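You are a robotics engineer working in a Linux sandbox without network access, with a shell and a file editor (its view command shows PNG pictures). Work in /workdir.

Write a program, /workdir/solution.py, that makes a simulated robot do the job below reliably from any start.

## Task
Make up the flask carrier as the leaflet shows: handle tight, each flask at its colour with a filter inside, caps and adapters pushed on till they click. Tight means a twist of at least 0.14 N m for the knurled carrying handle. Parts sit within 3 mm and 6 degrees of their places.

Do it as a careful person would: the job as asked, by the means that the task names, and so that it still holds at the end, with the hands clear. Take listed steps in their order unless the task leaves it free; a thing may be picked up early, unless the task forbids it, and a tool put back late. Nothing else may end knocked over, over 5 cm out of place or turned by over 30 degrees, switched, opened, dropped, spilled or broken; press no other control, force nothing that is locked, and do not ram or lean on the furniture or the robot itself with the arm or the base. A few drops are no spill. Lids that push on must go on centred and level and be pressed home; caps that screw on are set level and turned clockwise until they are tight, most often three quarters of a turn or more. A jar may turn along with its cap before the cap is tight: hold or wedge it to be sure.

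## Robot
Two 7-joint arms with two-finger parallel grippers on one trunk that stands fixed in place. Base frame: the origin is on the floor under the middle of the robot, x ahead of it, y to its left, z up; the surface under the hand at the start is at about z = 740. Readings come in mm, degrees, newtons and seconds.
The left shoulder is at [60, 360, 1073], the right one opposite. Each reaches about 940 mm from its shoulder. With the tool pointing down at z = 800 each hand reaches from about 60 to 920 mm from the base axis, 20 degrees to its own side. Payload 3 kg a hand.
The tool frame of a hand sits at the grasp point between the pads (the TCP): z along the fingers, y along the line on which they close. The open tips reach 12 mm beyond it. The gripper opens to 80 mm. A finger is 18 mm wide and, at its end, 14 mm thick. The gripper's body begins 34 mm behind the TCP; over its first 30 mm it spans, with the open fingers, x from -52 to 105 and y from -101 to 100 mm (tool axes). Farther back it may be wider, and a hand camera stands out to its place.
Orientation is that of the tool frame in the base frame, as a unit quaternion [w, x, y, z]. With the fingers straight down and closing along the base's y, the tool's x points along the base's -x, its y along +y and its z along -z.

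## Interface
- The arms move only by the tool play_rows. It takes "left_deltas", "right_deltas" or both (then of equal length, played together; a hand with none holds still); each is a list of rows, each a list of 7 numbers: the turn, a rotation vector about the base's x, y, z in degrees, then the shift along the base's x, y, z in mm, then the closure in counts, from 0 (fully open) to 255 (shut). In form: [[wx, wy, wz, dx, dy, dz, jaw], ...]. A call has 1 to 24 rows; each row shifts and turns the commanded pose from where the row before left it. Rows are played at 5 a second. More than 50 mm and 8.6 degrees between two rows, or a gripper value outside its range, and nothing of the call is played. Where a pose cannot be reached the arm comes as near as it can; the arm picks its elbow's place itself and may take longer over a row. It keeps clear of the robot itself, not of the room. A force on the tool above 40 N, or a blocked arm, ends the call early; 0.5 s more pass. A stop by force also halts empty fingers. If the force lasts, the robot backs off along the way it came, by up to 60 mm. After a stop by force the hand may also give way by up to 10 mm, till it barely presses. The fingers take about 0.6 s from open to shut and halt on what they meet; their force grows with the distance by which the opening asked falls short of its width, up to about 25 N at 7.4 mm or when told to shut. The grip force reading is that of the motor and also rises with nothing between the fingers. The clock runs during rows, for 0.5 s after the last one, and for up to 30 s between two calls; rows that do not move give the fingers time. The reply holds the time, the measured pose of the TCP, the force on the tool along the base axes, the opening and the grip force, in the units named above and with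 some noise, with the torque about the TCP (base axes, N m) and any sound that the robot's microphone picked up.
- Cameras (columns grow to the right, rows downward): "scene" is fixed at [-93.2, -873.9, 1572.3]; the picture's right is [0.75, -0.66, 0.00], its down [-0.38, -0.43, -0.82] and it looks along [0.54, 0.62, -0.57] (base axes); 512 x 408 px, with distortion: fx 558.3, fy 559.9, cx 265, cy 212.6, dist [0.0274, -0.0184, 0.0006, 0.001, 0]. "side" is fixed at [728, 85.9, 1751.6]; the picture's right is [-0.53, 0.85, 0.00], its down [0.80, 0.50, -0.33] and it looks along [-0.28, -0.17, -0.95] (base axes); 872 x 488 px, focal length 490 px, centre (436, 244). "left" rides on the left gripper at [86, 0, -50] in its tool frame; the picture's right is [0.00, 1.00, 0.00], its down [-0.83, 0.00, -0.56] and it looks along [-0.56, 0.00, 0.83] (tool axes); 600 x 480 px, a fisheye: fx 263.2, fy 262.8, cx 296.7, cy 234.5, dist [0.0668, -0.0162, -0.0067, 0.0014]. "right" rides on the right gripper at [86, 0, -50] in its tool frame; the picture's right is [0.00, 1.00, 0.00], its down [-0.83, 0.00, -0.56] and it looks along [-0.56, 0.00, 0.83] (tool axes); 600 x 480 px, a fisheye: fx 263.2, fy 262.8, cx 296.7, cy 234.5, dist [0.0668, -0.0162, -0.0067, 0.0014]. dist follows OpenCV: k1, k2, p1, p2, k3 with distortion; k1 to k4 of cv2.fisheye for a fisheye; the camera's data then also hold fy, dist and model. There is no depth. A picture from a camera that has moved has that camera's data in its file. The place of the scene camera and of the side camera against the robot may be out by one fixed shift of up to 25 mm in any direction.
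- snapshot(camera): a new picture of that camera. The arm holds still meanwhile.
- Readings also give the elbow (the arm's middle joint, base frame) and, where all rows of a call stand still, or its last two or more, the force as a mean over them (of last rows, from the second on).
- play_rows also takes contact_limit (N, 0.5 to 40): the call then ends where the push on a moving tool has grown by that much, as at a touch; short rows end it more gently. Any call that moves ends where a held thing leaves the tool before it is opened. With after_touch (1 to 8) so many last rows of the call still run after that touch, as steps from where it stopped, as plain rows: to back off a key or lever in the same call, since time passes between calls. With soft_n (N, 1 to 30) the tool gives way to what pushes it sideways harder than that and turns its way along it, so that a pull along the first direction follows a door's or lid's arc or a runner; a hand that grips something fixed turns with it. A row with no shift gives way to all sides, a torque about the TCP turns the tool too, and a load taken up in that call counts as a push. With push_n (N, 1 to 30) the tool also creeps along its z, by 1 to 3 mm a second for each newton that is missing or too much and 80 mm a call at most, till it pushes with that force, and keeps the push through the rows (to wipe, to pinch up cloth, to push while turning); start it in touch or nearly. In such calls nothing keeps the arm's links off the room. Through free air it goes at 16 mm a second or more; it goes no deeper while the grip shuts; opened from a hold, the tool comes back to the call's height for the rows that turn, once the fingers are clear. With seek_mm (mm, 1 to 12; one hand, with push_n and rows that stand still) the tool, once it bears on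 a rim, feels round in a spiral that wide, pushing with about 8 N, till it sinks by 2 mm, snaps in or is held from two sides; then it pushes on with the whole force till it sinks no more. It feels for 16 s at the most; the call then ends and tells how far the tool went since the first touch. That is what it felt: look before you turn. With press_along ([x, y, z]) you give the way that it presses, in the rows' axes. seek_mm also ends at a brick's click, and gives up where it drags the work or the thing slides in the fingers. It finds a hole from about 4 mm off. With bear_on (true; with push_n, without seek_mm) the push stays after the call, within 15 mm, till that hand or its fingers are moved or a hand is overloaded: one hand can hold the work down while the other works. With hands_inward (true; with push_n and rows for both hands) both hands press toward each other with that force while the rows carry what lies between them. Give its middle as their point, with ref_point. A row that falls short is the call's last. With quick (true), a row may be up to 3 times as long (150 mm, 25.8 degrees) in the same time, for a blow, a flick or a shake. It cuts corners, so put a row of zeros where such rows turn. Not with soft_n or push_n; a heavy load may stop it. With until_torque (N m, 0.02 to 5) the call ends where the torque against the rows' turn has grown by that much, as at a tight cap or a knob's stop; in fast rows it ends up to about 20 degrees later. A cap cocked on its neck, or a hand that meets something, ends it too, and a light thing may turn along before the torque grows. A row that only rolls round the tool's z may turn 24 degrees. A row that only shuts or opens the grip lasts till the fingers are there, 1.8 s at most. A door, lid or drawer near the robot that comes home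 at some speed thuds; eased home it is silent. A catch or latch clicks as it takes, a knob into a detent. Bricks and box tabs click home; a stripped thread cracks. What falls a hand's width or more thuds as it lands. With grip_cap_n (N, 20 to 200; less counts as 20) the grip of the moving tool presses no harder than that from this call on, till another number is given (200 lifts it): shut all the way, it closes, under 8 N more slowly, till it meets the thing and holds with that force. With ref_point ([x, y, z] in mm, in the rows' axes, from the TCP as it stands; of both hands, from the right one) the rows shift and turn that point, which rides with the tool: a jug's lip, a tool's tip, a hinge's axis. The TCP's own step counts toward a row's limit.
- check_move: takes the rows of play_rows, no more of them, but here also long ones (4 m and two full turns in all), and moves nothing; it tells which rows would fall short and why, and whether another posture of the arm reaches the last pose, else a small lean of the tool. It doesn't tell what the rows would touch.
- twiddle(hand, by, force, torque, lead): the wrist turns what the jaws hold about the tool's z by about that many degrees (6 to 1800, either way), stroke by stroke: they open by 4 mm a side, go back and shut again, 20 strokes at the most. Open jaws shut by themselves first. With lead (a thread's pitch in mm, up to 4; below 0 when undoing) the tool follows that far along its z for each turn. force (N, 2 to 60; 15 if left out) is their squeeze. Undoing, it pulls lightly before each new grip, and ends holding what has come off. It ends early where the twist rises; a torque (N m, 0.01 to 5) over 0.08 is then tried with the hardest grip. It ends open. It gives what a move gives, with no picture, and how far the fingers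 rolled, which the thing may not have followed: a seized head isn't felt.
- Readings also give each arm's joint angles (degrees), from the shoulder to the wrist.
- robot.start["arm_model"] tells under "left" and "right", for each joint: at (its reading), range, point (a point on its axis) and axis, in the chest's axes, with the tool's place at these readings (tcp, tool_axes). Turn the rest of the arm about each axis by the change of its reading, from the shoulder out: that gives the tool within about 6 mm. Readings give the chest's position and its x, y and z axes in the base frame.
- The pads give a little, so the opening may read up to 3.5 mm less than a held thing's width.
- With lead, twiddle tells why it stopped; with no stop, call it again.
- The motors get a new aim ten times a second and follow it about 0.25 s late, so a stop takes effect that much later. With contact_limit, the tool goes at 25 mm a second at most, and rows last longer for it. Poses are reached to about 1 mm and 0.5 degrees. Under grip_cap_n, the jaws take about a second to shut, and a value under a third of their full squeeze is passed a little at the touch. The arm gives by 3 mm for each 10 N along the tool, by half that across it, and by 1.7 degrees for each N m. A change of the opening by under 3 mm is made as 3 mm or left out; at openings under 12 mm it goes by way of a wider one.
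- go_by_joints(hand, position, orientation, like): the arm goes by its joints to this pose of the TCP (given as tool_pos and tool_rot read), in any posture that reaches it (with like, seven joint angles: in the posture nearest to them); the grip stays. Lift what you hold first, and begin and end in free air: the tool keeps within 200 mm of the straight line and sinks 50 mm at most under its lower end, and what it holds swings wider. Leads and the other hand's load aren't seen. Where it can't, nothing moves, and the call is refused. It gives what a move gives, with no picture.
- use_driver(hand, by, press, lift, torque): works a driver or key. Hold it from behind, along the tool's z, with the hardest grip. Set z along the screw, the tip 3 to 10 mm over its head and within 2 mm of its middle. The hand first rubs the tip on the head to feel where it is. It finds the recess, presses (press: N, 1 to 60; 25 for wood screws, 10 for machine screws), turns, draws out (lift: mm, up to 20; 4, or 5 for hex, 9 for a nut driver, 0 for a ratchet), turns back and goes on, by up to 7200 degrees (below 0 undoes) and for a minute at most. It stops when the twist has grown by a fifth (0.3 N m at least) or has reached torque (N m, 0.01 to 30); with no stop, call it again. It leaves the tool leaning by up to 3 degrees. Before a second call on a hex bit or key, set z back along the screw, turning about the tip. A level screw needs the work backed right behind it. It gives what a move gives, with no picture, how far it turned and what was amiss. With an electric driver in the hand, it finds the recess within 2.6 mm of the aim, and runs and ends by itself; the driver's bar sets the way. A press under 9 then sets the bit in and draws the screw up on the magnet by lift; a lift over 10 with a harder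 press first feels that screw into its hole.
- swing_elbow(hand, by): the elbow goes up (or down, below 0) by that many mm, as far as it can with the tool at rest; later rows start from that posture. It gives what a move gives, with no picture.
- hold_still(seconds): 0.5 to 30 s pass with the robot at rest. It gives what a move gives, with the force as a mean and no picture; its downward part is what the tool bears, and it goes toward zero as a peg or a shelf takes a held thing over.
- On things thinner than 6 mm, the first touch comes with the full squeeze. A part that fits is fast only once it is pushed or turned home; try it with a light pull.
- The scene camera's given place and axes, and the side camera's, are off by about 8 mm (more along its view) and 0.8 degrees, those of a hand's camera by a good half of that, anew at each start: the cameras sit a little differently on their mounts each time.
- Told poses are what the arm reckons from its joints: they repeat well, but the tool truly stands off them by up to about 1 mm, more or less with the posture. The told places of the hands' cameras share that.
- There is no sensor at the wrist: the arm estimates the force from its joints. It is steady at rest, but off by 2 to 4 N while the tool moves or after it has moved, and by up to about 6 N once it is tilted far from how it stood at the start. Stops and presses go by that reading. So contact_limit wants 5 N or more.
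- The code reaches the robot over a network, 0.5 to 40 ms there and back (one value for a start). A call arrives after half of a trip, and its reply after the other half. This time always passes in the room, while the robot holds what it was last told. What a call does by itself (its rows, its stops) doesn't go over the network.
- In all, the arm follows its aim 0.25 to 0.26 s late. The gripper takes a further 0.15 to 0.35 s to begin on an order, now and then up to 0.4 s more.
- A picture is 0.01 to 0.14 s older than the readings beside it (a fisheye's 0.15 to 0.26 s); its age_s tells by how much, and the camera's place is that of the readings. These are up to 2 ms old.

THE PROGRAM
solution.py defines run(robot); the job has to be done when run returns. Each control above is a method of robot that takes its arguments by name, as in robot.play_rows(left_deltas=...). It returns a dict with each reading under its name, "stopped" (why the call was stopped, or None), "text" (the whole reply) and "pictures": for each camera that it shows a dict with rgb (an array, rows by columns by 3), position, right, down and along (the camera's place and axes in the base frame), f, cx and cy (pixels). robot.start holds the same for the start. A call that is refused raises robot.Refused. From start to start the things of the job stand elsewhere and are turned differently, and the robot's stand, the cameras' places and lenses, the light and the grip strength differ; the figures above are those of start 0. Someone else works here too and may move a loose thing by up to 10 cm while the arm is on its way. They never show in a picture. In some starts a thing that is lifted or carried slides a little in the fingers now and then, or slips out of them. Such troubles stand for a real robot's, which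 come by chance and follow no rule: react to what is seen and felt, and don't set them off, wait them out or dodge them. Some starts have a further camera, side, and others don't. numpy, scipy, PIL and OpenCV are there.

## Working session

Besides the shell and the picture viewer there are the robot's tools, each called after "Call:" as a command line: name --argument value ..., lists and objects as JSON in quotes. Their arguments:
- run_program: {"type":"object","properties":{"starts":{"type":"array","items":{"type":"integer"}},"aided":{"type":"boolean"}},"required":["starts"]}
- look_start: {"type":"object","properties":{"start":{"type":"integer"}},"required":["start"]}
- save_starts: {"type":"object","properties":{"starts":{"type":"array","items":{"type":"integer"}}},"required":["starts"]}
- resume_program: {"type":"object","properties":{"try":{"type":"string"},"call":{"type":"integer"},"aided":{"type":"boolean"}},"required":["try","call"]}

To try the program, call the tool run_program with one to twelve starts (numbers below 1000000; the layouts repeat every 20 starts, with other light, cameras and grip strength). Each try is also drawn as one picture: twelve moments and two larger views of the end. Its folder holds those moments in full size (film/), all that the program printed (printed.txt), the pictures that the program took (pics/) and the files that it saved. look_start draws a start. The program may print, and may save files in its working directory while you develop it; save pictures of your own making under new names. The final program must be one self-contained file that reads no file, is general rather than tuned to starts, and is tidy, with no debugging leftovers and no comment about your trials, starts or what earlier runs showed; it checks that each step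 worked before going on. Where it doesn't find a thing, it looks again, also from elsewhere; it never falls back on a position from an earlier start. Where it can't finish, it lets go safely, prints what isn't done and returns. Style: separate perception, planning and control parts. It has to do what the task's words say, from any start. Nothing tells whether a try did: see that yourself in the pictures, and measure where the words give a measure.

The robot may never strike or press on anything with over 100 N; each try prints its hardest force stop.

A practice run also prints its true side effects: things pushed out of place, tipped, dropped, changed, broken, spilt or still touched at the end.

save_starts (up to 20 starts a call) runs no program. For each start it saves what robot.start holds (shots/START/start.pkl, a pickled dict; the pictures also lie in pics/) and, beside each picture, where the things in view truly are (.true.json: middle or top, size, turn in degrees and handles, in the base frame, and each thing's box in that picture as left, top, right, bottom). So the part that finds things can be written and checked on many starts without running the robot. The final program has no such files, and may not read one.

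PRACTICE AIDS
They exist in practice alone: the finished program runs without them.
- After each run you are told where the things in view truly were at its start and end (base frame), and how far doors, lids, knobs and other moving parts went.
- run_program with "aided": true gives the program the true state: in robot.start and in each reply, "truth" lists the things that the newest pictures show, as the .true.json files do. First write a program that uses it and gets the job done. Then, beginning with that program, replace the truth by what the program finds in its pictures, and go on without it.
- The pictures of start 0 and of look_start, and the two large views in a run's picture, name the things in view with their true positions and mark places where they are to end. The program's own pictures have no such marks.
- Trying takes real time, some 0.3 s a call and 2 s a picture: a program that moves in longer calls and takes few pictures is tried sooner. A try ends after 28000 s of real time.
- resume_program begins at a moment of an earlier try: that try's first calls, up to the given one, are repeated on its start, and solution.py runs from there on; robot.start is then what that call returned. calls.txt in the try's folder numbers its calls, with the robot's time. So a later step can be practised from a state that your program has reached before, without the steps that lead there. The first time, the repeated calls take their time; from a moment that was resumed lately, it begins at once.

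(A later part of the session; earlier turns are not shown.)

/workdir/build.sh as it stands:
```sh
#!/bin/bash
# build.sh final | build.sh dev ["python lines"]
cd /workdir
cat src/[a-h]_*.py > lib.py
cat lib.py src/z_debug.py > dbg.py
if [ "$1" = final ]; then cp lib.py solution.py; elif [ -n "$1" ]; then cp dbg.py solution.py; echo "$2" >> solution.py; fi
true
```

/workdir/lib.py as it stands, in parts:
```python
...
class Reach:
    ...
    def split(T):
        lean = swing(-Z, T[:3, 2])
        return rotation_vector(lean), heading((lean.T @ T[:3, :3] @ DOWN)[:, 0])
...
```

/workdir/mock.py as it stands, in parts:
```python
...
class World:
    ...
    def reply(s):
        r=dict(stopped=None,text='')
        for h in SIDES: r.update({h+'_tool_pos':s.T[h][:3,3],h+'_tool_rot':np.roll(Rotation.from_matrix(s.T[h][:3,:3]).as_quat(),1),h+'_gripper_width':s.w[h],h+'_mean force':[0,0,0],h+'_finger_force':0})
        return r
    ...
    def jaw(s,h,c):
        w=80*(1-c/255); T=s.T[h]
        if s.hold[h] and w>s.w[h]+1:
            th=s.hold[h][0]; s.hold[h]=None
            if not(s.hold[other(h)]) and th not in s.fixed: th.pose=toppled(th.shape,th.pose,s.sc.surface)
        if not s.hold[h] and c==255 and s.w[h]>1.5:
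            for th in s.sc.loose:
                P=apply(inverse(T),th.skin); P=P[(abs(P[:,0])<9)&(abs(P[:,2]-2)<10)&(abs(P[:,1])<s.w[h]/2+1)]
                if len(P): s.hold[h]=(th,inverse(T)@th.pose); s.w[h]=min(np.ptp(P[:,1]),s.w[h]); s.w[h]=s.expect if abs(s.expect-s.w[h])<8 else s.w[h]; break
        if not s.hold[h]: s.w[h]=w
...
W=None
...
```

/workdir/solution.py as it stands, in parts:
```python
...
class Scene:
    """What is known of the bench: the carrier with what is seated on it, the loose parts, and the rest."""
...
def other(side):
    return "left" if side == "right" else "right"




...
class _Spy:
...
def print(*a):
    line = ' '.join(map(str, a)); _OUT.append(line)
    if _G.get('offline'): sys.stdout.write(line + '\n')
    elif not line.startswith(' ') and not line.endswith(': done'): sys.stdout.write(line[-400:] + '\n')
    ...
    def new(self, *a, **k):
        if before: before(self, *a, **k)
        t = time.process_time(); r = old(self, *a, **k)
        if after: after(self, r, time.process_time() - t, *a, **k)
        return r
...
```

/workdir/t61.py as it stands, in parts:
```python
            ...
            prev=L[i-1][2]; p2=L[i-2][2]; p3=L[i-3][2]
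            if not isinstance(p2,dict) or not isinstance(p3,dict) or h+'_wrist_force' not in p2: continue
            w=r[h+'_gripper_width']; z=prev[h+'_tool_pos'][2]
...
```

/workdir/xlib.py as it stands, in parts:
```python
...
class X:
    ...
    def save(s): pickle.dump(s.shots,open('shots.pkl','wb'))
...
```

```bash
cd /workdir; ./build.sh; python3 - <<'EOF'
s=open('mock.py').read()
if "_wrist_force" not in s:
    s=s.replace("h+'_mean force':[0,0,0],","h+'_mean force':[0,0,0],h+'_wrist_force':[0,0,-8*JAMS[0]],")
    s=s.replace("W=None\n","""W=None
JAMS=[int(os.environ.get('JAMS',0))]
def _tray(sc,views,held=()):
    if held and JAMS[0]:
        JAMS[0]-=1; W.hold['left' if W.hold['left'] else 'right'][0].in_hole=True; W.back=True; return False
    return True
Scene.confirm_tray=_tray
""")
    s=s.replace("if not(s.hold[other(h)]) and th not in s.fixed:","if getattr(s,'back',0): s.back=False; th.in_hole=True\n            elif not(s.hold[other(h)]) and th not in s.fixed:")
    open('mock.py','w').write(s)
EOF
JAMS=2 timeout 200 python3 mock.py 13:17 -1 031_start200 031_start203 2>&1 | cut -c1-200 | tail -40; ./build.sh final; python3 unused.py | head -3; diff final_039.py solution.py
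```

```text
== 031_start203 seed -1: OK t 241 cpu 33 n 9 tight []
 adapter at green
  t10 took [ 589. -211.  789.] right 3 [ 0.  0. 50.] cost 6 swung 51
  t18 >> adapter at green: it jammed in its hole and lifted the tray
  t40 took [ 589. -211.  789.] right -3 [ 0.  0. 50.] cost 8 swung 51
  t48 >> adapter at green: it jammed in its hole and lifted the tray
  t68 took [ 655. -291.  789.] right 3 [ 0.  0. 50.] cost 11 swung 96
 adapter at red
  t167 slid [  0. -40.   0.] to [ 599. -386.  748.] swung 62 swung 93
  t187 took [ 599. -386.  748.] right 90 [ 0.  0. 12.] cost 17 swung 107
  t204 took [ 513.   -4. 1008.] left 15 [ 0.  0. 43.] cost 6 swung 91
== 031_start200 seed -1: OK t 298 cpu 73 n 10 tight [-29]
 adapter at green
  t10 took [ 581. -212.  789.] left 25 [ 0.  0. 44.] cost 3 swung 72
  t18 >> adapter at green: it jammed in its hole and lifted the tray
  t44 took [ 581. -212.  789.] right -25 [ 0.  0. 44.] cost 5 swung 120
  t52 >> adapter at green: it jammed in its hole and lifted the tray
  t73 took [ 581. -212.  789.] right 3 [ 0.  0. 50.] cost 8 swung 64
 adapter at blue
  t153 took [ 676. -324.  747.] right -90 [ 0.  0. 12.] cost 36 swung 90
  t163 set down [474. -87. 748.]
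  t178 took [474. -87. 748.] right 90 [ 0.  0. 12.] cost 18 swung -29
  t197 took [ 510.   -6. 1007.] left 25 [ 0.  0. 44.] cost 4 swung 144
 adapter at red
  t235 took [ 582. -342.  748.] right 90 [ 0. 23. 70.] cost 34 swung 138
  t236 !!! adapter hits fixture 16 [ 606. -348.  759.]
  t244 set down [ 474. -247.  754.]
  t254 took [ 474. -247.  754.] right 90 [ 0.  0. 12.] cost 18 swung 117
  t270 took [ 510.   -6. 1007.] left 25 [ 0.  0. 44.] cost 5 swung 144
unused ['run', '__init__', '__init__', '__init__', '__init__', '__init__', '__init__', '__init__', '__init__', '__init__', '__init__', '__init__', '__init__', '__init__']
attrs stored only []
outline {'streaks', 'eye', 'spacing'}
950a951,963
>     def confirm_tray(self, views, held=()):
>         """Follows the tray, with what stands in its holes, if it was pushed. False if the views don't show it on the bench."""
>         if self.tray is None:
>             return False
>         others, sure = self.things(self.tray) + list(held), 0.42
>         T = fit(TRAY, self.tray.pose, views, (12, 12, 0.01, 0.01, 0.01, 6), others=others, rough=True)
>         unmoved, moved = (quality(TRAY, U, views, others) for U in (self.tray.pose, T))
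>         if moved > max(sure, 1.5 * unmoved):
>             change = T @ inverse(self.tray.pose)
>             for thing in (self.tray, *(thing for thing in self.loose if thing.in_hole)):
>                 thing.pose = rigid(change @ thing.pose)
>         return max(unmoved, moved) > sure
> 
1734a1748,1752
>     def overladen(self):
>         """Whether the hand seems to bear more than any one part weighs."""
>         return self.reading("wrist_force")[2] < -4.5
> 
>     @property
2061a2080
>                 scene.confirm_tray(views)
2104a2124,2125
>             if thing.in_hole:
>                 self.scene.confirm_tray(views)
2119c2140
<         """Takes a loose part and lifts it."""
---
>         """Takes a loose part and lifts it. One that jams in its hole, so that the tray comes along, is put back."""
2124,2125c2145,2146
<             out = shifted(arm.pose, 24 * (thing.pose[:3, 2] if thing.in_hole else Z))
<             thing.in_hole = False
---
>             gripped, from_hole, thing.in_hole = arm.pose, thing.in_hole, False
>             out = shifted(gripped, 24 * (thing.pose[:3, 2] if from_hole else Z))
2126a2148,2153
>             if from_hole and arm.overladen and not self.scene.confirm_tray([arm.look()], [thing]):
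>                 arm.move(out, 10.0)
>                 arm.creep(gripped)
>                 arm.let_go(grasp.opening)
>                 arm.move(backed(arm.pose, STANDOFF))
>                 raise Setback("it jammed in its hole and lifted the tray")
```

Call:
run_program --starts '[617,600,601,602,603,604,605,606,607,608,609,637]' --aided false

```text
start 617: the program ran to its end; ended at 1319 s after 889 calls; force stops 0; side effects: none; picture: runs/042_start617/film.png
truly, at the start (base frame, mm): flask carrier middle [673.0, 59.0, 758.0], turned -116.0 degrees; red-taped flask middle [838.0, 387.0, 793.0], turned -21.0 degrees; white filter insert middle [529.0, -183.0, 753.0], turned -86.0 degrees; blue-taped flask middle [686.0, 342.0, 799.0], turned -90.0 degrees; white filter insert middle [534.0, -254.0, 753.0], turned -86.0 degrees; yellow-taped flask middle [752.0, 258.0, 799.0], turned -90.0 degrees; white filter insert middle [595.0, -151.0, 753.0], turned -112.0 degrees; green-taped flask middle [686.0, 258.0, 799.0], turned -90.0 degrees; white filter insert middle [607.0, -294.0, 752.0], turned -84.0 degrees; knurled carrying handle middle [748.0, -203.0, 824.0], turned -86.0 degrees; brown rubber cap middle [547.0, 392.0, 767.0], turned 27.0 degrees; angled steel adapter middle [669.0, -126.0, 753.0], turned 106.0 degrees; brown rubber cap middle [548.0, 258.0, 769.0], turned -90.0 degrees; angled steel adapter middle [669.0, -251.0, 790.0], turned -86.0 degrees; brown rubber cap middle [616.0, 342.0, 769.0], turned -90.0 degrees; angled steel adapter middle [725.0, -163.0, 790.0], turned -86.0 degrees
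truly, at the end (base frame, mm): flask carrier middle [673.0, 59.0, 758.0], turned -116.0 degrees; red-taped flask middle [721.0, 155.0, 801.0], turned -2.0 degrees; white filter insert middle [721.0, 155.0, 854.0], turned -23.0 degrees; blue-taped flask middle [694.0, 103.0, 801.0], turned -161.0 degrees; white filter insert middle [694.0, 103.0, 854.0], turned -126.0 degrees; yellow-taped flask middle [652.0, 17.0, 801.0], turned -57.0 degrees; white filter insert middle [652.0, 17.0, 854.0], turned -94.0 degrees; green-taped flask middle [626.0, -37.0, 801.0], turned -42.0 degrees; white filter insert middle [625.0, -37.0, 854.0], turned -142.0 degrees; knurled carrying handle middle [673.0, 59.0, 834.0], turned -56.0 degrees; brown rubber cap middle [626.0, -37.0, 863.0], turned -45.0 degrees; angled steel adapter middle [738.0, 148.0, 911.0], turned -116.0 degrees; brown rubber cap middle [721.0, 155.0, 863.0], turned -72.0 degrees; angled steel adapter middle [710.0, 95.0, 911.0], turned -116.0 degrees; brown rubber cap middle [694.0, 103.0, 863.0], turned -161.0 degrees; angled steel adapter middle [668.0, 9.0, 911.0], turned -117.0 degrees
The carrier is made up.

start 600: the program ran to its end; ended at 1352 s after 895 calls; force stops 0; side effects: none; picture: runs/042_start600/film.png
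truly, at the start (base frame, mm): flask carrier middle [567.0, 0.0, 758.0], turned 150.0 degrees; red-taped flask middle [657.0, 290.0, 799.0], turned -93.0 degrees; white filter insert middle [445.0, -219.0, 753.0], turned -90.0 degrees; blue-taped flask middle [591.0, 294.0, 799.0], turned -93.0 degrees; white filter insert middle [445.0, -291.0, 753.0], turned -90.0 degrees; yellow-taped flask middle [652.0, 206.0, 799.0], turned -93.0 degrees; white filter insert middle [505.0, -219.0, 753.0], turned -90.0 degrees; green-taped flask middle [586.0, 210.0, 799.0], turned -93.0 degrees; white filter insert middle [491.0, -339.0, 751.0], turned 56.0 degrees; knurled carrying handle middle [662.0, -255.0, 824.0], turned -90.0 degrees; brown rubber cap middle [453.0, 302.0, 769.0], turned -93.0 degrees; angled steel adapter middle [580.0, -213.0, 790.0], turned -90.0 degrees; brown rubber cap middle [448.0, 219.0, 769.0], turned -93.0 degrees; angled steel adapter middle [581.0, -344.0, 751.0], turned -93.0 degrees; brown rubber cap middle [521.0, 298.0, 769.0], turned -93.0 degrees; angled steel adapter middle [642.0, -213.0, 790.0], turned -90.0 degrees
truly, at the end (base frame, mm): flask carrier middle [567.0, 0.0, 758.0], turned 149.0 degrees; red-taped flask middle [660.0, -54.0, 801.0], turned -168.0 degrees; white filter insert middle [608.0, -25.0, 854.0], turned 28.0 degrees; blue-taped flask middle [608.0, -25.0, 801.0], turned -129.0 degrees; white filter insert middle [526.0, 25.0, 854.0], turned -93.0 degrees; yellow-taped flask middle [526.0, 25.0, 801.0], turned -110.0 degrees; white filter insert middle [660.0, -54.0, 854.0], turned -91.0 degrees; green-taped flask middle [474.0, 55.0, 801.0], turned -108.0 degrees; white filter insert middle [474.0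, 55.0, 854.0], turned 71.0 degrees; knurled carrying handle middle [567.0, 0.0, 834.0], turned -76.0 degrees; brown rubber cap middle [526.0, 25.0, 863.0], turned -107.0 degrees; angled steel adapter middle [465.0, 39.0, 911.0], turned 151.0 degrees; brown rubber cap middle [660.0, -54.0, 863.0], turned -123.0 degrees; angled steel adapter middle [650.0, -70.0, 911.0], turned 148.0 degrees; brown rubber cap middle [473.0, 55.0, 863.0], turned -107.0 degrees; angled steel adapter middle [516.0, 9.0, 911.0], turned 149.0 degrees
The carrier is made up.

start 601: the program ran to its end; ended at 1392 s after 935 calls; force stops 0; side effects: none; picture: runs/042_start601/film.png
truly, at the start (base frame, mm): flask carrier middle [542.0, -44.0, 758.0], turned 0.0 degrees; red-taped flask middle [662.0, 168.0, 799.0], turned -93.0 degrees; white filter insert middle [445.0, -319.0, 753.0], turned -90.0 degrees; blue-taped flask middle [596.0, 172.0, 799.0], turned -93.0 degrees; white filter insert middle [445.0, -391.0, 753.0], turned -90.0 degrees; yellow-taped flask middle [657.0, 84.0, 799.0], turned -93.0 degrees; white filter insert middle [681.0, -268.0, 750.0], turned -111.0 degrees; green-taped flask middle [591.0, 88.0, 799.0], turned -93.0 degrees; white filter insert middle [514.0, -326.0, 753.0], turned -173.0 degrees; knurled carrying handle middle [662.0, -355.0, 824.0], turned -90.0 degrees; brown rubber cap middle [458.0, 180.0, 769.0], turned -93.0 degrees; angled steel adapter middle [604.0, -264.0, 751.0], turned 88.0 degrees; brown rubber cap middle [451.0, 113.0, 769.0], turned 77.0 degrees; angled steel adapter middle [529.0, -401.0, 755.0], turned -134.0 degrees; brown rubber cap middle [524.0, 192.0, 769.0], turned 80.0 degrees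; angled steel adapter middle [642.0, -313.0, 790.0], turned -90.0 degrees
truly, at the end (base frame, mm): flask carrier middle [542.0, -44.0, 758.0], turned -1.0 degrees; red-taped flask middle [434.0, -43.0, 801.0], turned -124.0 degrees; white filter insert middle [435.0, -44.0, 854.0], turned -62.0 degrees; blue-taped flask middle [495.0, -44.0, 801.0], turned -125.0 degrees; white filter insert middle [494.0, -44.0, 854.0], turned -47.0 degrees; yellow-taped flask middle [590.0, -45.0, 801.0], turned 150.0 degrees; white filter insert middle [651.0, -45.0, 854.0], turned -110.0 degrees; green-taped flask middle [651.0, -46.0, 801.0], turned -109.0 degrees; white filter insert middle [590.0, -45.0, 854.0], turned -25.0 degrees; knurled carrying handle middle [542.0, -44.0, 834.0], turned -61.0 degrees; brown rubber cap middle [495.0, -44.0, 863.0], turned -124.0 degrees; angled steel adapter middle [494.0, -26.0, 911.0], turned 0.0 degrees; brown rubber cap middle [590.0, -45.0, 863.0], turned -60.0 degrees; angled steel adapter middle [591.0, -27.0, 911.0], turned -4.0 degrees; brown rubber cap middle [434.0, -43.0, 863.0], turned 50.0 degrees; angled steel adapter middle [434.0, -25.0, 911.0], turned 0.0 degrees
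The carrier is made up.

start 602: the program ran to its end; ended at 1576 s after 1067 calls; force stops 0; side effects: none; picture: runs/042_start602/film.png
truly, at the start (base frame, mm): flask carrier middle [633.0, -36.0, 758.0], turned 28.0 degrees; red-taped flask middle [755.0, 207.0, 799.0], turned -100.0 degrees; white filter insert middle [545.0, -269.0, 753.0], turned -90.0 degrees; blue-taped flask middle [690.0, 219.0, 799.0], turned -100.0 degrees; white filter insert middle [545.0, -340.0, 753.0], turned -90.0 degrees; yellow-taped flask middle [740.0, 125.0, 799.0], turned -100.0 degrees; white filter insert middle [623.0, -239.0, 753.0], turned 100.0 degrees; green-taped flask middle [675.0, 137.0, 799.0], turned -100.0 degrees; white filter insert middle [622.0, -302.0, 753.0], turned -112.0 degrees; knurled carrying handle middle [762.0, -305.0, 824.0], turned -90.0 degrees; brown rubber cap middle [554.0, 244.0, 769.0], turned -100.0 degrees; angled steel adapter middle [722.0, -223.0, 751.0], turned 95.0 degrees; brown rubber cap middle [517.0, 114.0, 767.0], turned 134.0 degrees; angled steel adapter middle [680.0, -347.0, 790.0], turned -90.0 degrees; brown rubber cap middle [625.0, 283.0, 767.0], turned -97.0 degrees; angled steel adapter middle [807.0, -239.0, 749.0], turned -160.0 degrees
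truly, at the end (base frame, mm): flask carrier middle [633.0, -36.0, 758.0], turned 28.0 degrees; red-taped flask middle [537.0, -87.0, 801.0], turned -107.0 degrees; white filter insert middle [591.0, -59.0, 854.0], turned -43.0 degrees; blue-taped flask middle [591.0, -59.0, 801.0], turned -103.0 degrees; white filter insert middle [537.0, -87.0, 854.0], turned -68.0 degrees; yellow-taped flask middle [675.0, -14.0, 801.0], turned 163.0 degrees; white filter insert middle [729.0, 15.0, 854.0], turned 172.0 degrees; green-taped flask middle [729.0, 14.0, 801.0], turned -103.0 degrees; white filter insert middle [675.0, -14.0, 854.0], turned 50.0 degrees; knurled carrying handle middle [633.0, -36.0, 834.0], turned -62.0 degrees; brown rubber cap middle [591.0, -59.0, 863.0], turned -102.0 degrees; angled steel adapter middle [667.0, 2.0, 911.0], turned 28.0 degrees; brown rubber cap middle [537.0, -87.0, 863.0], turned 111.0 degrees; angled steel adapter middle [721.0, 30.0, 911.0], turned 29.0 degrees; brown rubber cap middle [729.0, 14.0, 863.0], turned -131.0 degrees; angled steel adapter middle [582.0, -43.0, 911.0], turned 27.0 degrees
adapter at yellow: it has shifted in the hand
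adapter at red: it is turned by 5 degrees
adapter at yellow: it is turned by 5 degrees
The carrier is made up.

start 603: the program ran to its end; ended at 1247 s after 849 calls; force stops 0; side effects: none; picture: runs/042_start603/film.png
truly, at the start (base frame, mm): flask carrier middle [554.0, -20.0, 758.0], turned 57.0 degrees; red-taped flask middle [743.0, 303.0, 793.0], turned -77.0 degrees; white filter insert middle [454.0, -225.0, 753.0], turned -87.0 degrees; blue-taped flask middle [586.0, 292.0, 799.0], turned -90.0 degrees; white filter insert middle [458.0, -297.0, 753.0], turned -87.0 degrees; yellow-taped flask middle [652.0, 208.0, 799.0], turned -90.0 degrees; white filter insert middle [514.0, -222.0, 753.0], turned -87.0 degrees; green-taped flask middle [586.0, 208.0, 799.0], turned -90.0 degrees; white filter insert middle [534.0, -277.0, 753.0], turned 20.0 degrees; knurled carrying handle middle [673.0, -249.0, 824.0], turned -87.0 degrees; brown rubber cap middle [448.0, 292.0, 769.0], turned -90.0 degrees; angled steel adapter middle [589.0, -212.0, 790.0], turned -87.0 degrees; brown rubber cap middle [419.0, 226.0, 769.0], turned -89.0 degrees; angled steel adapter middle [597.0, -347.0, 749.0], turned -118.0 degrees; brown rubber cap middle [520.0, 343.0, 767.0], turned -75.0 degrees; angled steel adapter middle [651.0, -208.0, 790.0], turned -87.0 degrees
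truly, at the end (base frame, mm): flask carrier middle [554.0, -20.0, 758.0], turned 57.0 degrees; red-taped flask middle [496.0, -111.0, 801.0], turned -155.0 degrees; white filter insert middle [529.0, -61.0, 854.0], turned -92.0 degrees; blue-taped flask middle [529.0, -61.0, 801.0], turned -69.0 degrees; white filter insert middle [496.0, -111.0, 854.0], turned -58.0 degrees; yellow-taped flask middle [581.0, 20.0, 801.0], turned 177.0 degrees; white filter insert middle [613.0, 71.0, 854.0], turned -45.0 degrees; green-taped flask middle [613.0, 70.0, 801.0], turned -169.0 degrees; white filter insert middle [580.0, 20.0, 854.0], turned -135.0 degrees; knurled carrying handle middle [554.0, -20.0, 834.0], turned -62.0 degrees; brown rubber cap middle [581.0, 20.0, 863.0], turned 177.0 degrees; angled steel adapter middle [598.0, 80.0, 911.0], turned 57.0 degrees; brown rubber cap middle [496.0, -111.0, 863.0], turned -122.0 degrees; angled steel adapter middle [481.0, -101.0, 911.0], turned 57.0 degrees; brown rubber cap middle [613.0, 70.0, 863.0], turned -169.0 degrees; angled steel adapter middle [513.0, -51.0, 911.0], turned 58.0 degrees
blue flask at blue: it has shifted in the hand
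The carrier is made up.

start 604: the program ran to its end; ended at 1199 s after 849 calls; force stops 0; side effects: none; picture: runs/042_start604/film.png
truly, at the start (base frame, mm): flask carrier middle [546.0, 7.0, 758.0], turned 7.0 degrees; red-taped flask middle [663.0, 328.0, 799.0], turned -91.0 degrees; white filter insert middle [440.0, -165.0, 753.0], turned -93.0 degrees; blue-taped flask middle [597.0, 329.0, 799.0], turned -91.0 degrees; white filter insert middle [436.0, -236.0, 753.0], turned -93.0 degrees; yellow-taped flask middle [662.0, 244.0, 799.0], turned -91.0 degrees; white filter insert middle [493.0, -124.0, 752.0], turned 31.0 degrees; green-taped flask middle [596.0, 245.0, 799.0], turned -91.0 degrees; white filter insert middle [491.0, -288.0, 751.0], turned 26.0 degrees; knurled carrying handle middle [655.0, -213.0, 824.0], turned -93.0 degrees; brown rubber cap middle [459.0, 331.0, 769.0], turned -91.0 degrees; angled steel adapter middle [576.0, -167.0, 790.0], turned -93.0 degrees; brown rubber cap middle [458.0, 247.0, 769.0], turned -91.0 degrees; angled steel adapter middle [571.0, -250.0, 790.0], turned -93.0 degrees; brown rubber cap middle [527.0, 330.0, 769.0], turned -91.0 degrees; angled steel adapter middle [638.0, -170.0, 790.0], turned -93.0 degrees
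truly, at the end (base frame, mm): flask carrier middle [547.0, 7.0, 758.0], turned 7.0 degrees; red-taped flask middle [440.0, -7.0, 801.0], turned -129.0 degrees; white filter insert middle [499.0, 1.0, 854.0], turned -100.0 degrees; blue-taped flask middle [500.0, 1.0, 801.0], turned -128.0 degrees; white filter insert middle [440.0, -7.0, 854.0], turned -69.0 degrees; yellow-taped flask middle [594.0, 13.0, 801.0], turned 126.0 degrees; white filter insert middle [595.0, 13.0, 854.0], turned 101.0 degrees; green-taped flask middle [654.0, 21.0, 801.0], turned -113.0 degrees; white filter insert middle [654.0, 21.0, 854.0], turned -10.0 degrees; knurled carrying handle middle [547.0, 7.0, 834.0], turned -67.0 degrees; brown rubber cap middle [654.0, 21.0, 863.0], turned -114.0 degrees; angled steel adapter middle [438.0, 11.0, 911.0], turned 7.0 degrees; brown rubber cap middle [500.0, 1.0, 863.0], turned -113.0 degrees; angled steel adapter middle [498.0, 19.0, 911.0], turned 7.0 degrees; brown rubber cap middle [594.0, 13.0, 863.0], turned 111.0 degrees; angled steel adapter middle [592.0, 31.0, 911.0], turned 7.0 degrees
The carrier is made up.

start 605: the program ran to its end; ended at 1488 s after 977 calls; force stops 0; side effects: none; picture: runs/042_start605/film.png
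truly, at the start (base frame, mm): flask carrier middle [662.0, 105.0, 758.0], turned 24.0 degrees; red-taped flask middle [754.0, 337.0, 799.0], turned -88.0 degrees; white filter insert middle [545.0, -169.0, 753.0], turned -90.0 degrees; blue-taped flask middle [688.0, 336.0, 799.0], turned -88.0 degrees; white filter insert middle [545.0, -240.0, 753.0], turned -90.0 degrees; yellow-taped flask middle [757.0, 253.0, 799.0], turned -88.0 degrees; white filter insert middle [598.0, -208.0, 753.0], turned 180.0 degrees; green-taped flask middle [691.0, 252.0, 799.0], turned -88.0 degrees; white filter insert middle [677.0, -289.0, 751.0], turned -30.0 degrees; knurled carrying handle middle [798.0, -188.0, 751.0], turned -19.0 degrees; brown rubber cap middle [550.0, 332.0, 769.0], turned -88.0 degrees; angled steel adapter middle [680.0, -163.0, 790.0], turned -90.0 degrees; brown rubber cap middle [553.0, 248.0, 769.0], turned -88.0 degrees; angled steel adapter middle [680.0, -247.0, 790.0], turned -90.0 degrees; brown rubber cap middle [618.0, 334.0, 769.0], turned -88.0 degrees; angled steel adapter middle [742.0, -163.0, 790.0], turned -90.0 degrees
truly, at the end (base frame, mm): flask carrier middle [662.0, 105.0, 758.0], turned 24.0 degrees; red-taped flask middle [564.0, 61.0, 801.0], turned -108.0 degrees; white filter insert middle [619.0, 85.0, 854.0], turned -48.0 degrees; blue-taped flask middle [619.0, 85.0, 801.0], turned -76.0 degrees; white filter insert middle [564.0, 61.0, 854.0], turned -63.0 degrees; yellow-taped flask middle [706.0, 124.0, 801.0], turned 160.0 degrees; white filter insert middle [706.0, 124.0, 854.0], turned 84.0 degrees; green-taped flask middle [761.0, 148.0, 801.0], turned -116.0 degrees; white filter insert middle [761.0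, 148.0, 854.0], turned -26.0 degrees; knurled carrying handle middle [662.0, 105.0, 834.0], turned -85.0 degrees; brown rubber cap middle [761.0, 148.0, 863.0], turned -94.0 degrees; angled steel adapter middle [698.0, 140.0, 911.0], turned 25.0 degrees; brown rubber cap middle [706.0, 124.0, 863.0], turned 144.0 degrees; angled steel adapter middle [611.0, 101.0, 911.0], turned 24.0 degrees; brown rubber cap middle [564.0, 61.0, 863.0], turned -108.0 degrees; angled steel adapter middle [754.0, 165.0, 911.0], turned 23.0 degrees
handle: the part slipped out of the hand
blue flask at blue: the part slipped out of the hand
The carrier is made up.

start 606: the program ran to its end; ended at 1369 s after 908 calls; force stops 0; side effects: none; picture: runs/042_start606/film.png
truly, at the start (base frame, mm): flask carrier middle [545.0, -63.0, 758.0], turned -153.0 degrees; red-taped flask middle [735.0, 202.0, 793.0], turned -160.0 degrees; white filter insert middle [445.0, -319.0, 753.0], turned -90.0 degrees; blue-taped flask middle [585.0, 183.0, 799.0], turned -90.0 degrees; white filter insert middle [445.0, -391.0, 753.0], turned -90.0 degrees; yellow-taped flask middle [651.0, 99.0, 799.0], turned -90.0 degrees; white filter insert middle [590.0, -439.0, 751.0], turned -60.0 degrees; green-taped flask middle [585.0, 99.0, 799.0], turned -90.0 degrees; white filter insert middle [505.0, -391.0, 753.0], turned -90.0 degrees; knurled carrying handle middle [662.0, -355.0, 824.0], turned -90.0 degrees; brown rubber cap middle [447.0, 183.0, 769.0], turned -90.0 degrees; angled steel adapter middle [555.0, -273.0, 752.0], turned 100.0 degrees; brown rubber cap middle [447.0, 99.0, 769.0], turned -90.0 degrees; angled steel adapter middle [580.0, -397.0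, 790.0], turned -90.0 degrees; brown rubber cap middle [515.0, 183.0, 769.0], turned -90.0 degrees; angled steel adapter middle [642.0, -313.0, 790.0], turned -90.0 degrees
truly, at the end (base frame, mm): flask carrier middle [545.0, -63.0, 758.0], turned -153.0 degrees; red-taped flask middle [641.0, -14.0, 801.0], turned -161.0 degrees; white filter insert middle [503.0, -85.0, 854.0], turned -63.0 degrees; blue-taped flask middle [588.0, -41.0, 801.0], turned 177.0 degrees; yellow-taped flask middle [502.0, -85.0, 801.0], turned -93.0 degrees; white filter insert middle [449.0, -112.0, 854.0], turned 55.0 degrees; green-taped flask middle [449.0, -112.0, 801.0], turned -107.0 degrees; white filter insert middle [640.0, -14.0, 854.0], turned -24.0 degrees; knurled carrying handle middle [545.0, -63.0, 834.0], turned -62.0 degrees; brown rubber cap middle [449.0, -112.0, 863.0], turned -123.0 degrees; angled steel adapter middle [648.0, -31.0, 911.0], turned -155.0 degrees; brown rubber cap middle [588.0, -41.0, 863.0], turned -169.0 degrees; angled steel adapter middle [596.0, -57.0, 911.0], turned -152.0 degrees; brown rubber cap middle [502.0, -85.0, 863.0], turned -108.0 degrees; angled steel adapter middle [511.0, -101.0, 911.0], turned -153.0 degrees; brown rubber cap middle [641.0, -14.0, 863.0], turned -93.0 degrees
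adapter at green: the hand touched 3 mm early
The carrier is made up.

start 607: the program ran to its end; ended at 1296 s after 871 calls; force stops 1, the hardest at 40 N; side effects: none; picture: runs/042_start607/film.png
truly, at the start (base frame, mm): flask carrier middle [544.0, 63.0, 758.0], turned -70.0 degrees; red-taped flask middle [652.0, 342.0, 799.0], turned -90.0 degrees; white filter insert middle [441.0, -168.0, 753.0], turned -94.0 degrees; blue-taped flask middle [586.0, 342.0, 799.0], turned -90.0 degrees; white filter insert middle [436.0, -239.0, 753.0], turned -94.0 degrees; yellow-taped flask middle [652.0, 258.0, 799.0], turned -90.0 degrees; white filter insert middle [501.0, -172.0, 753.0], turned -94.0 degrees; green-taped flask middle [586.0, 258.0, 799.0], turned -90.0 degrees; white filter insert middle [498.0, -272.0, 753.0], turned 56.0 degrees; knurled carrying handle middle [655.0, -218.0, 824.0], turned -94.0 degrees; brown rubber cap middle [448.0, 342.0, 769.0], turned -90.0 degrees; angled steel adapter middle [576.0, -171.0, 790.0], turned -94.0 degrees; brown rubber cap middle [399.0, 234.0, 767.0], turned -153.0 degrees; angled steel adapter middle [571.0, -255.0, 790.0], turned -94.0 degrees; brown rubber cap middle [516.0, 342.0, 769.0], turned -90.0 degrees; angled steel adapter middle [681.0, -154.0, 749.0], turned 54.0 degrees
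truly, at the end (base frame, mm): flask carrier middle [544.0, 63.0, 758.0], turned -70.0 degrees; red-taped flask middle [508.0, 165.0, 801.0], turned -115.0 degrees; white filter insert middle [528.0, 108.0, 854.0], turned -73.0 degrees; blue-taped flask middle [527.0, 109.0, 801.0], turned -115.0 degrees; white filter insert middle [507.0, 165.0, 854.0], turned -58.0 degrees; yellow-taped flask middle [561.0, 19.0, 801.0], turned 80.0 degrees; white filter insert middle [581.0, -38.0, 854.0], turned -103.0 degrees; green-taped flask middle [581.0, -38.0, 801.0], turned -99.0 degrees; white filter insert middle [560.0, 19.0, 854.0], turned 122.0 degrees; knurled carrying handle middle [544.0, 63.0, 834.0], turned -69.0 degrees; brown rubber cap middle [508.0, 165.0, 863.0], turned -115.0 degrees; angled steel adapter middle [578.0, 25.0, 911.0], turned -70.0 degrees; brown rubber cap middle [561.0, 19.0, 863.0], turned -151.0 degrees; angled steel adapter middle [544.0, 115.0, 911.0], turned -70.0 degrees; brown rubber cap middle [527.0, 109.0, 863.0], turned -115.0 degrees; angled steel adapter middle [524.0, 171.0, 911.0], turned -70.0 degrees
The carrier is made up.

start 608: the program ran to its end; ended at 1432 s after 948 calls; force stops 2, the hardest at 40 N; side effects: none; picture: runs/042_start608/film.png
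truly, at the start (base frame, mm): flask carrier middle [654.0, 8.0, 758.0], turned -41.0 degrees; red-taped flask middle [816.0, 284.0, 793.0], turned 19.0 degrees; white filter insert middle [545.0, -169.0, 753.0], turned -90.0 degrees; blue-taped flask middle [686.0, 342.0, 799.0], turned -90.0 degrees; white filter insert middle [545.0, -240.0, 753.0], turned -90.0 degrees; yellow-taped flask middle [752.0, 258.0, 799.0], turned -90.0 degrees; white filter insert middle [605.0, -169.0, 753.0], turned -90.0 degrees; green-taped flask middle [686.0, 258.0, 799.0], turned -90.0 degrees; white filter insert middle [567.0, -291.0, 750.0], turned -41.0 degrees; knurled carrying handle middle [762.0, -205.0, 824.0], turned -90.0 degrees; brown rubber cap middle [548.0, 342.0, 769.0], turned -90.0 degrees; angled steel adapter middle [680.0, -163.0, 790.0], turned -90.0 degrees; brown rubber cap middle [548.0, 234.0, 769.0], turned -22.0 degrees; angled steel adapter middle [680.0, -247.0, 790.0], turned -90.0 degrees; brown rubber cap middle [616.0, 342.0, 769.0], turned -90.0 degrees; angled steel adapter middle [778.0, -155.0, 751.0], turned -136.0 degrees
truly, at the end (base frame, mm): flask carrier middle [654.0, 8.0, 758.0], turned -41.0 degrees; red-taped flask middle [573.0, 78.0, 801.0], turned -7.0 degrees; white filter insert middle [573.0, 78.0, 854.0], turned -74.0 degrees; blue-taped flask middle [618.0, 40.0, 801.0], turned -86.0 degrees; white filter insert middle [691.0, -24.0, 854.0], turned 35.0 degrees; yellow-taped flask middle [691.0, -24.0, 801.0], turned 4.0 degrees; white filter insert middle [618.0, 40.0, 854.0], turned -70.0 degrees; green-taped flask middle [736.0, -62.0, 801.0], turned 95.0 degrees; knurled carrying handle middle [654.0,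 8.0, 834.0], turned -70.0 degrees; brown rubber cap middle [618.0, 40.0, 863.0], turned -101.0 degrees; angled steel adapter middle [630.0, 54.0, 911.0], turned -41.0 degrees; brown rubber cap middle [573.0, 78.0, 863.0], turned -35.0 degrees; angled steel adapter middle [585.0, 92.0, 911.0], turned -41.0 degrees; brown rubber cap middle [691.0, -24.0, 863.0], turned 64.0 degrees; angled steel adapter middle [748.0, -48.0, 911.0], turned -39.0 degrees; brown rubber cap middle [736.0, -62.0, 863.0], turned -71.0 degrees
yellow flask at yellow: the carrier had to be sought anew
The carrier is made up.

start 609: the program ran to its end; ended at 1236 s after 836 calls; force stops 0; side effects: none; picture: runs/042_start609/film.png
truly, at the start (base frame, mm): flask carrier middle [525.0, -67.0, 758.0], turned 9.0 degrees; red-taped flask middle [652.0, 292.0, 799.0], turned -90.0 degrees; white filter insert middle [439.0, -223.0, 753.0], turned -85.0 degrees; blue-taped flask middle [586.0, 292.0, 799.0], turned -90.0 degrees; white filter insert middle [445.0, -294.0, 753.0], turned -85.0 degrees; yellow-taped flask middle [652.0, 208.0, 799.0], turned -90.0 degrees; white filter insert middle [498.0, -217.0, 753.0], turned -85.0 degrees; green-taped flask middle [586.0, 208.0, 799.0], turned -90.0 degrees; white filter insert middle [511.0, -313.0, 753.0], turned 122.0 degrees; knurled carrying handle middle [658.0, -239.0, 824.0], turned -85.0 degrees; brown rubber cap middle [448.0, 292.0, 769.0], turned -90.0 degrees; angled steel adapter middle [573.0, -204.0, 790.0], turned -85.0 degrees; brown rubber cap middle [429.0, 189.0, 769.0], turned -14.0 degrees; angled steel adapter middle [578.0, -325.0, 753.0], turned -81.0 degrees; brown rubber cap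 middle [517.0, 348.0, 766.0], turned 56.0 degrees; angled steel adapter middle [635.0, -199.0, 790.0], turned -85.0 degrees
truly, at the end (base frame, mm): flask carrier middle [525.0, -67.0, 758.0], turned 9.0 degrees; red-taped flask middle [418.0, -85.0, 801.0], turned -126.0 degrees; white filter insert middle [632.0, -51.0, 854.0], turned -49.0 degrees; blue-taped flask middle [477.0, -75.0, 801.0], turned -125.0 degrees; white filter insert middle [418.0, -85.0, 854.0], turned -60.0 degrees; yellow-taped flask middle [572.0, -60.0, 801.0], turned 129.0 degrees; white filter insert middle [477.0, -75.0, 854.0], turned -61.0 degrees; green-taped flask middle [632.0, -51.0, 801.0], turned -114.0 degrees; white filter insert middle [573.0, -60.0, 854.0], turned -97.0 degrees; knurled carrying handle middle [525.0, -67.0, 834.0], turned -66.0 degrees; brown rubber cap middle [572.0, -60.0, 863.0], turned 129.0 degrees; angled steel adapter middle [415.0, -67.0, 911.0], turned 10.0 degrees; brown rubber cap middle [477.0, -75.0, 863.0], turned -35.0 degrees; angled steel adapter middle [628.0, -33.0, 911.0], turned 13.0 degrees; brown rubber cap middle [632.0, -51.0, 863.0], turned 20.0 degrees; angled steel adapter middle [569.0, -43.0, 911.0], turned 11.0 degrees
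filter at yellow: the fingers shut to 0 mm
The carrier is made up.

start 637: the program ran to its end; ended at 1483 s after 979 calls; force stops 1, the hardest at 40 N; side effects: none; picture: runs/042_start637/film.png
truly, at the start (base frame, mm): flask carrier middle [673.0, 59.0, 758.0], turned -116.0 degrees; red-taped flask middle [838.0, 387.0, 793.0], turned -21.0 degrees; white filter insert middle [529.0, -183.0, 753.0], turned -86.0 degrees; blue-taped flask middle [686.0, 342.0, 799.0], turned -90.0 degrees; white filter insert middle [534.0, -254.0, 753.0], turned -86.0 degrees; yellow-taped flask middle [752.0, 258.0, 799.0], turned -90.0 degrees; white filter insert middle [596.0, -151.0, 753.0], turned -112.0 degrees; green-taped flask middle [686.0, 258.0, 799.0], turned -90.0 degrees; white filter insert middle [607.0, -294.0, 752.0], turned -84.0 degrees; knurled carrying handle middle [748.0, -203.0, 824.0], turned -86.0 degrees; brown rubber cap middle [547.0, 392.0, 767.0], turned 27.0 degrees; angled steel adapter middle [669.0, -126.0, 753.0], turned 106.0 degrees; brown rubber cap middle [548.0, 258.0, 769.0], turned -90.0 degrees; angled steel adapter middle [669.0, -251.0, 790.0], turned -86.0 degrees; brown rubber cap middle [616.0, 342.0, 769.0], turned -90.0 degrees; angled steel adapter middle [725.0, -163.0, 790.0], turned -86.0 degrees
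truly, at the end (base frame, mm): flask carrier middle [673.0, 59.0, 758.0], turned -117.0 degrees; red-taped flask middle [722.0, 155.0, 801.0], turned 0.0 degrees; white filter insert middle [722.0, 156.0, 854.0], turned -18.0 degrees; blue-taped flask middle [695.0, 102.0, 801.0], turned -156.0 degrees; white filter insert middle [652.0, 17.0, 854.0], turned -96.0 degrees; yellow-taped flask middle [652.0, 17.0, 801.0], turned -56.0 degrees; white filter insert middle [696.0, 102.0, 854.0], turned 147.0 degrees; green-taped flask middle [625.0, -38.0, 801.0], turned -82.0 degrees; white filter insert middle [625.0, -38.0, 854.0], turned -140.0 degrees; knurled carrying handle middle [673.0, 59.0, 834.0], turned -71.0 degrees; brown rubber cap middle [625.0, -38.0, 863.0], turned -45.0 degrees; angled steel adapter middle [711.0, 94.0, 911.0], turned -115.0 degrees; brown rubber cap middle [695.0, 102.0, 863.0], turned -147.0 degrees; angled steel adapter middle [738.0, 147.0, 911.0], turned -119.0 degrees; brown rubber cap middle [722.0, 155.0, 863.0], turned -87.0 degrees; angled steel adapter middle [668.0, 9.0, 911.0], turned -115.0 degrees
green flask at green: the part slipped out of the hand
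filter at yellow: the part slipped out of the hand
The carrier is made up.
```

```bash
cd /workdir; cmp solution.py runs/042_start617/solution.py && echo same; cp solution.py final_042.py; python3 - <<'EOF'
from PIL import Image, ImageDraw
import glob, os
ds=sorted(glob.glob('runs/042_start*'))
o=Image.new('RGB',(4*500,3*400))
for i,d in enumerate(ds):
    f=sorted(glob.glob(d+'/film/*.png'))[-1]
    im=Image.open(f).convert('RGB'); 
    if i==0: print(im.size)
    im=im.resize((500,400)); ImageDraw.Draw(im).text((4,4),os.path.basename(d),fill=(255,255,0)); o.paste(im,(i%4*500,i//4*400))
o.save('o.png')
EOF
```

```text
same
(640, 400)
```

View /workdir/o.png

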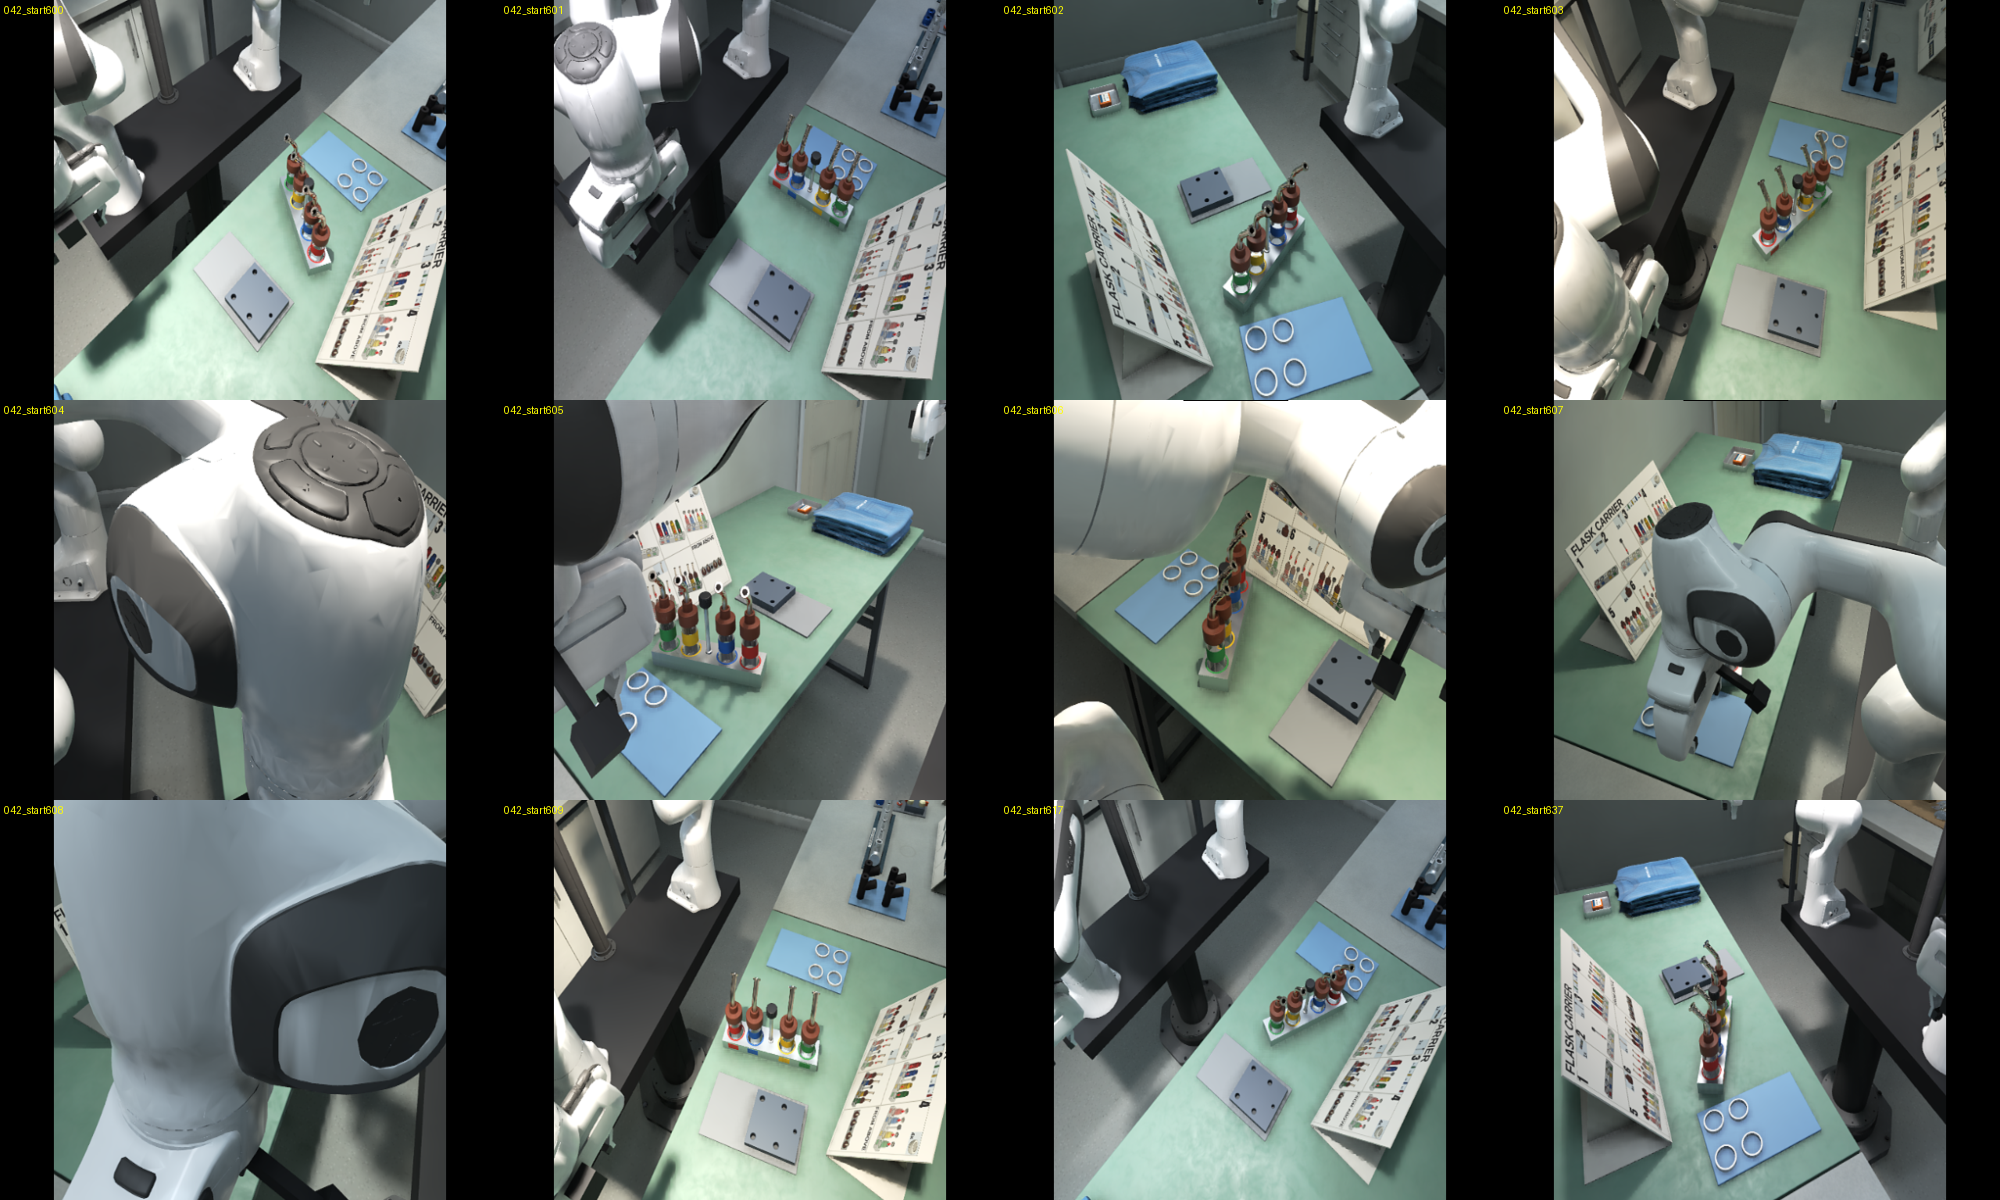

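```bash
cd /workdir; python3 - <<'EOF'
from PIL import Image, ImageDraw
import glob, os
o=Image.new('RGB',(3*600,2*480))
for i,s in enumerate((604,607,608)):
    fs=sorted(glob.glob(f'runs/042_start{s}/pics/*.png'),key=lambda f:int(os.path.basename(f).split('_')[0]))
    for j,f in enumerate((fs[-6],fs[-4])):
        im=Image.open(f).convert('RGB'); ImageDraw.Draw(im).text((4,4),f"{s} {os.path.basename(f)}",fill=(255,255,0)); o.paste(im,(i*600,j*480))
o.save('o.png')
EOF
```

```text
(no output)
```

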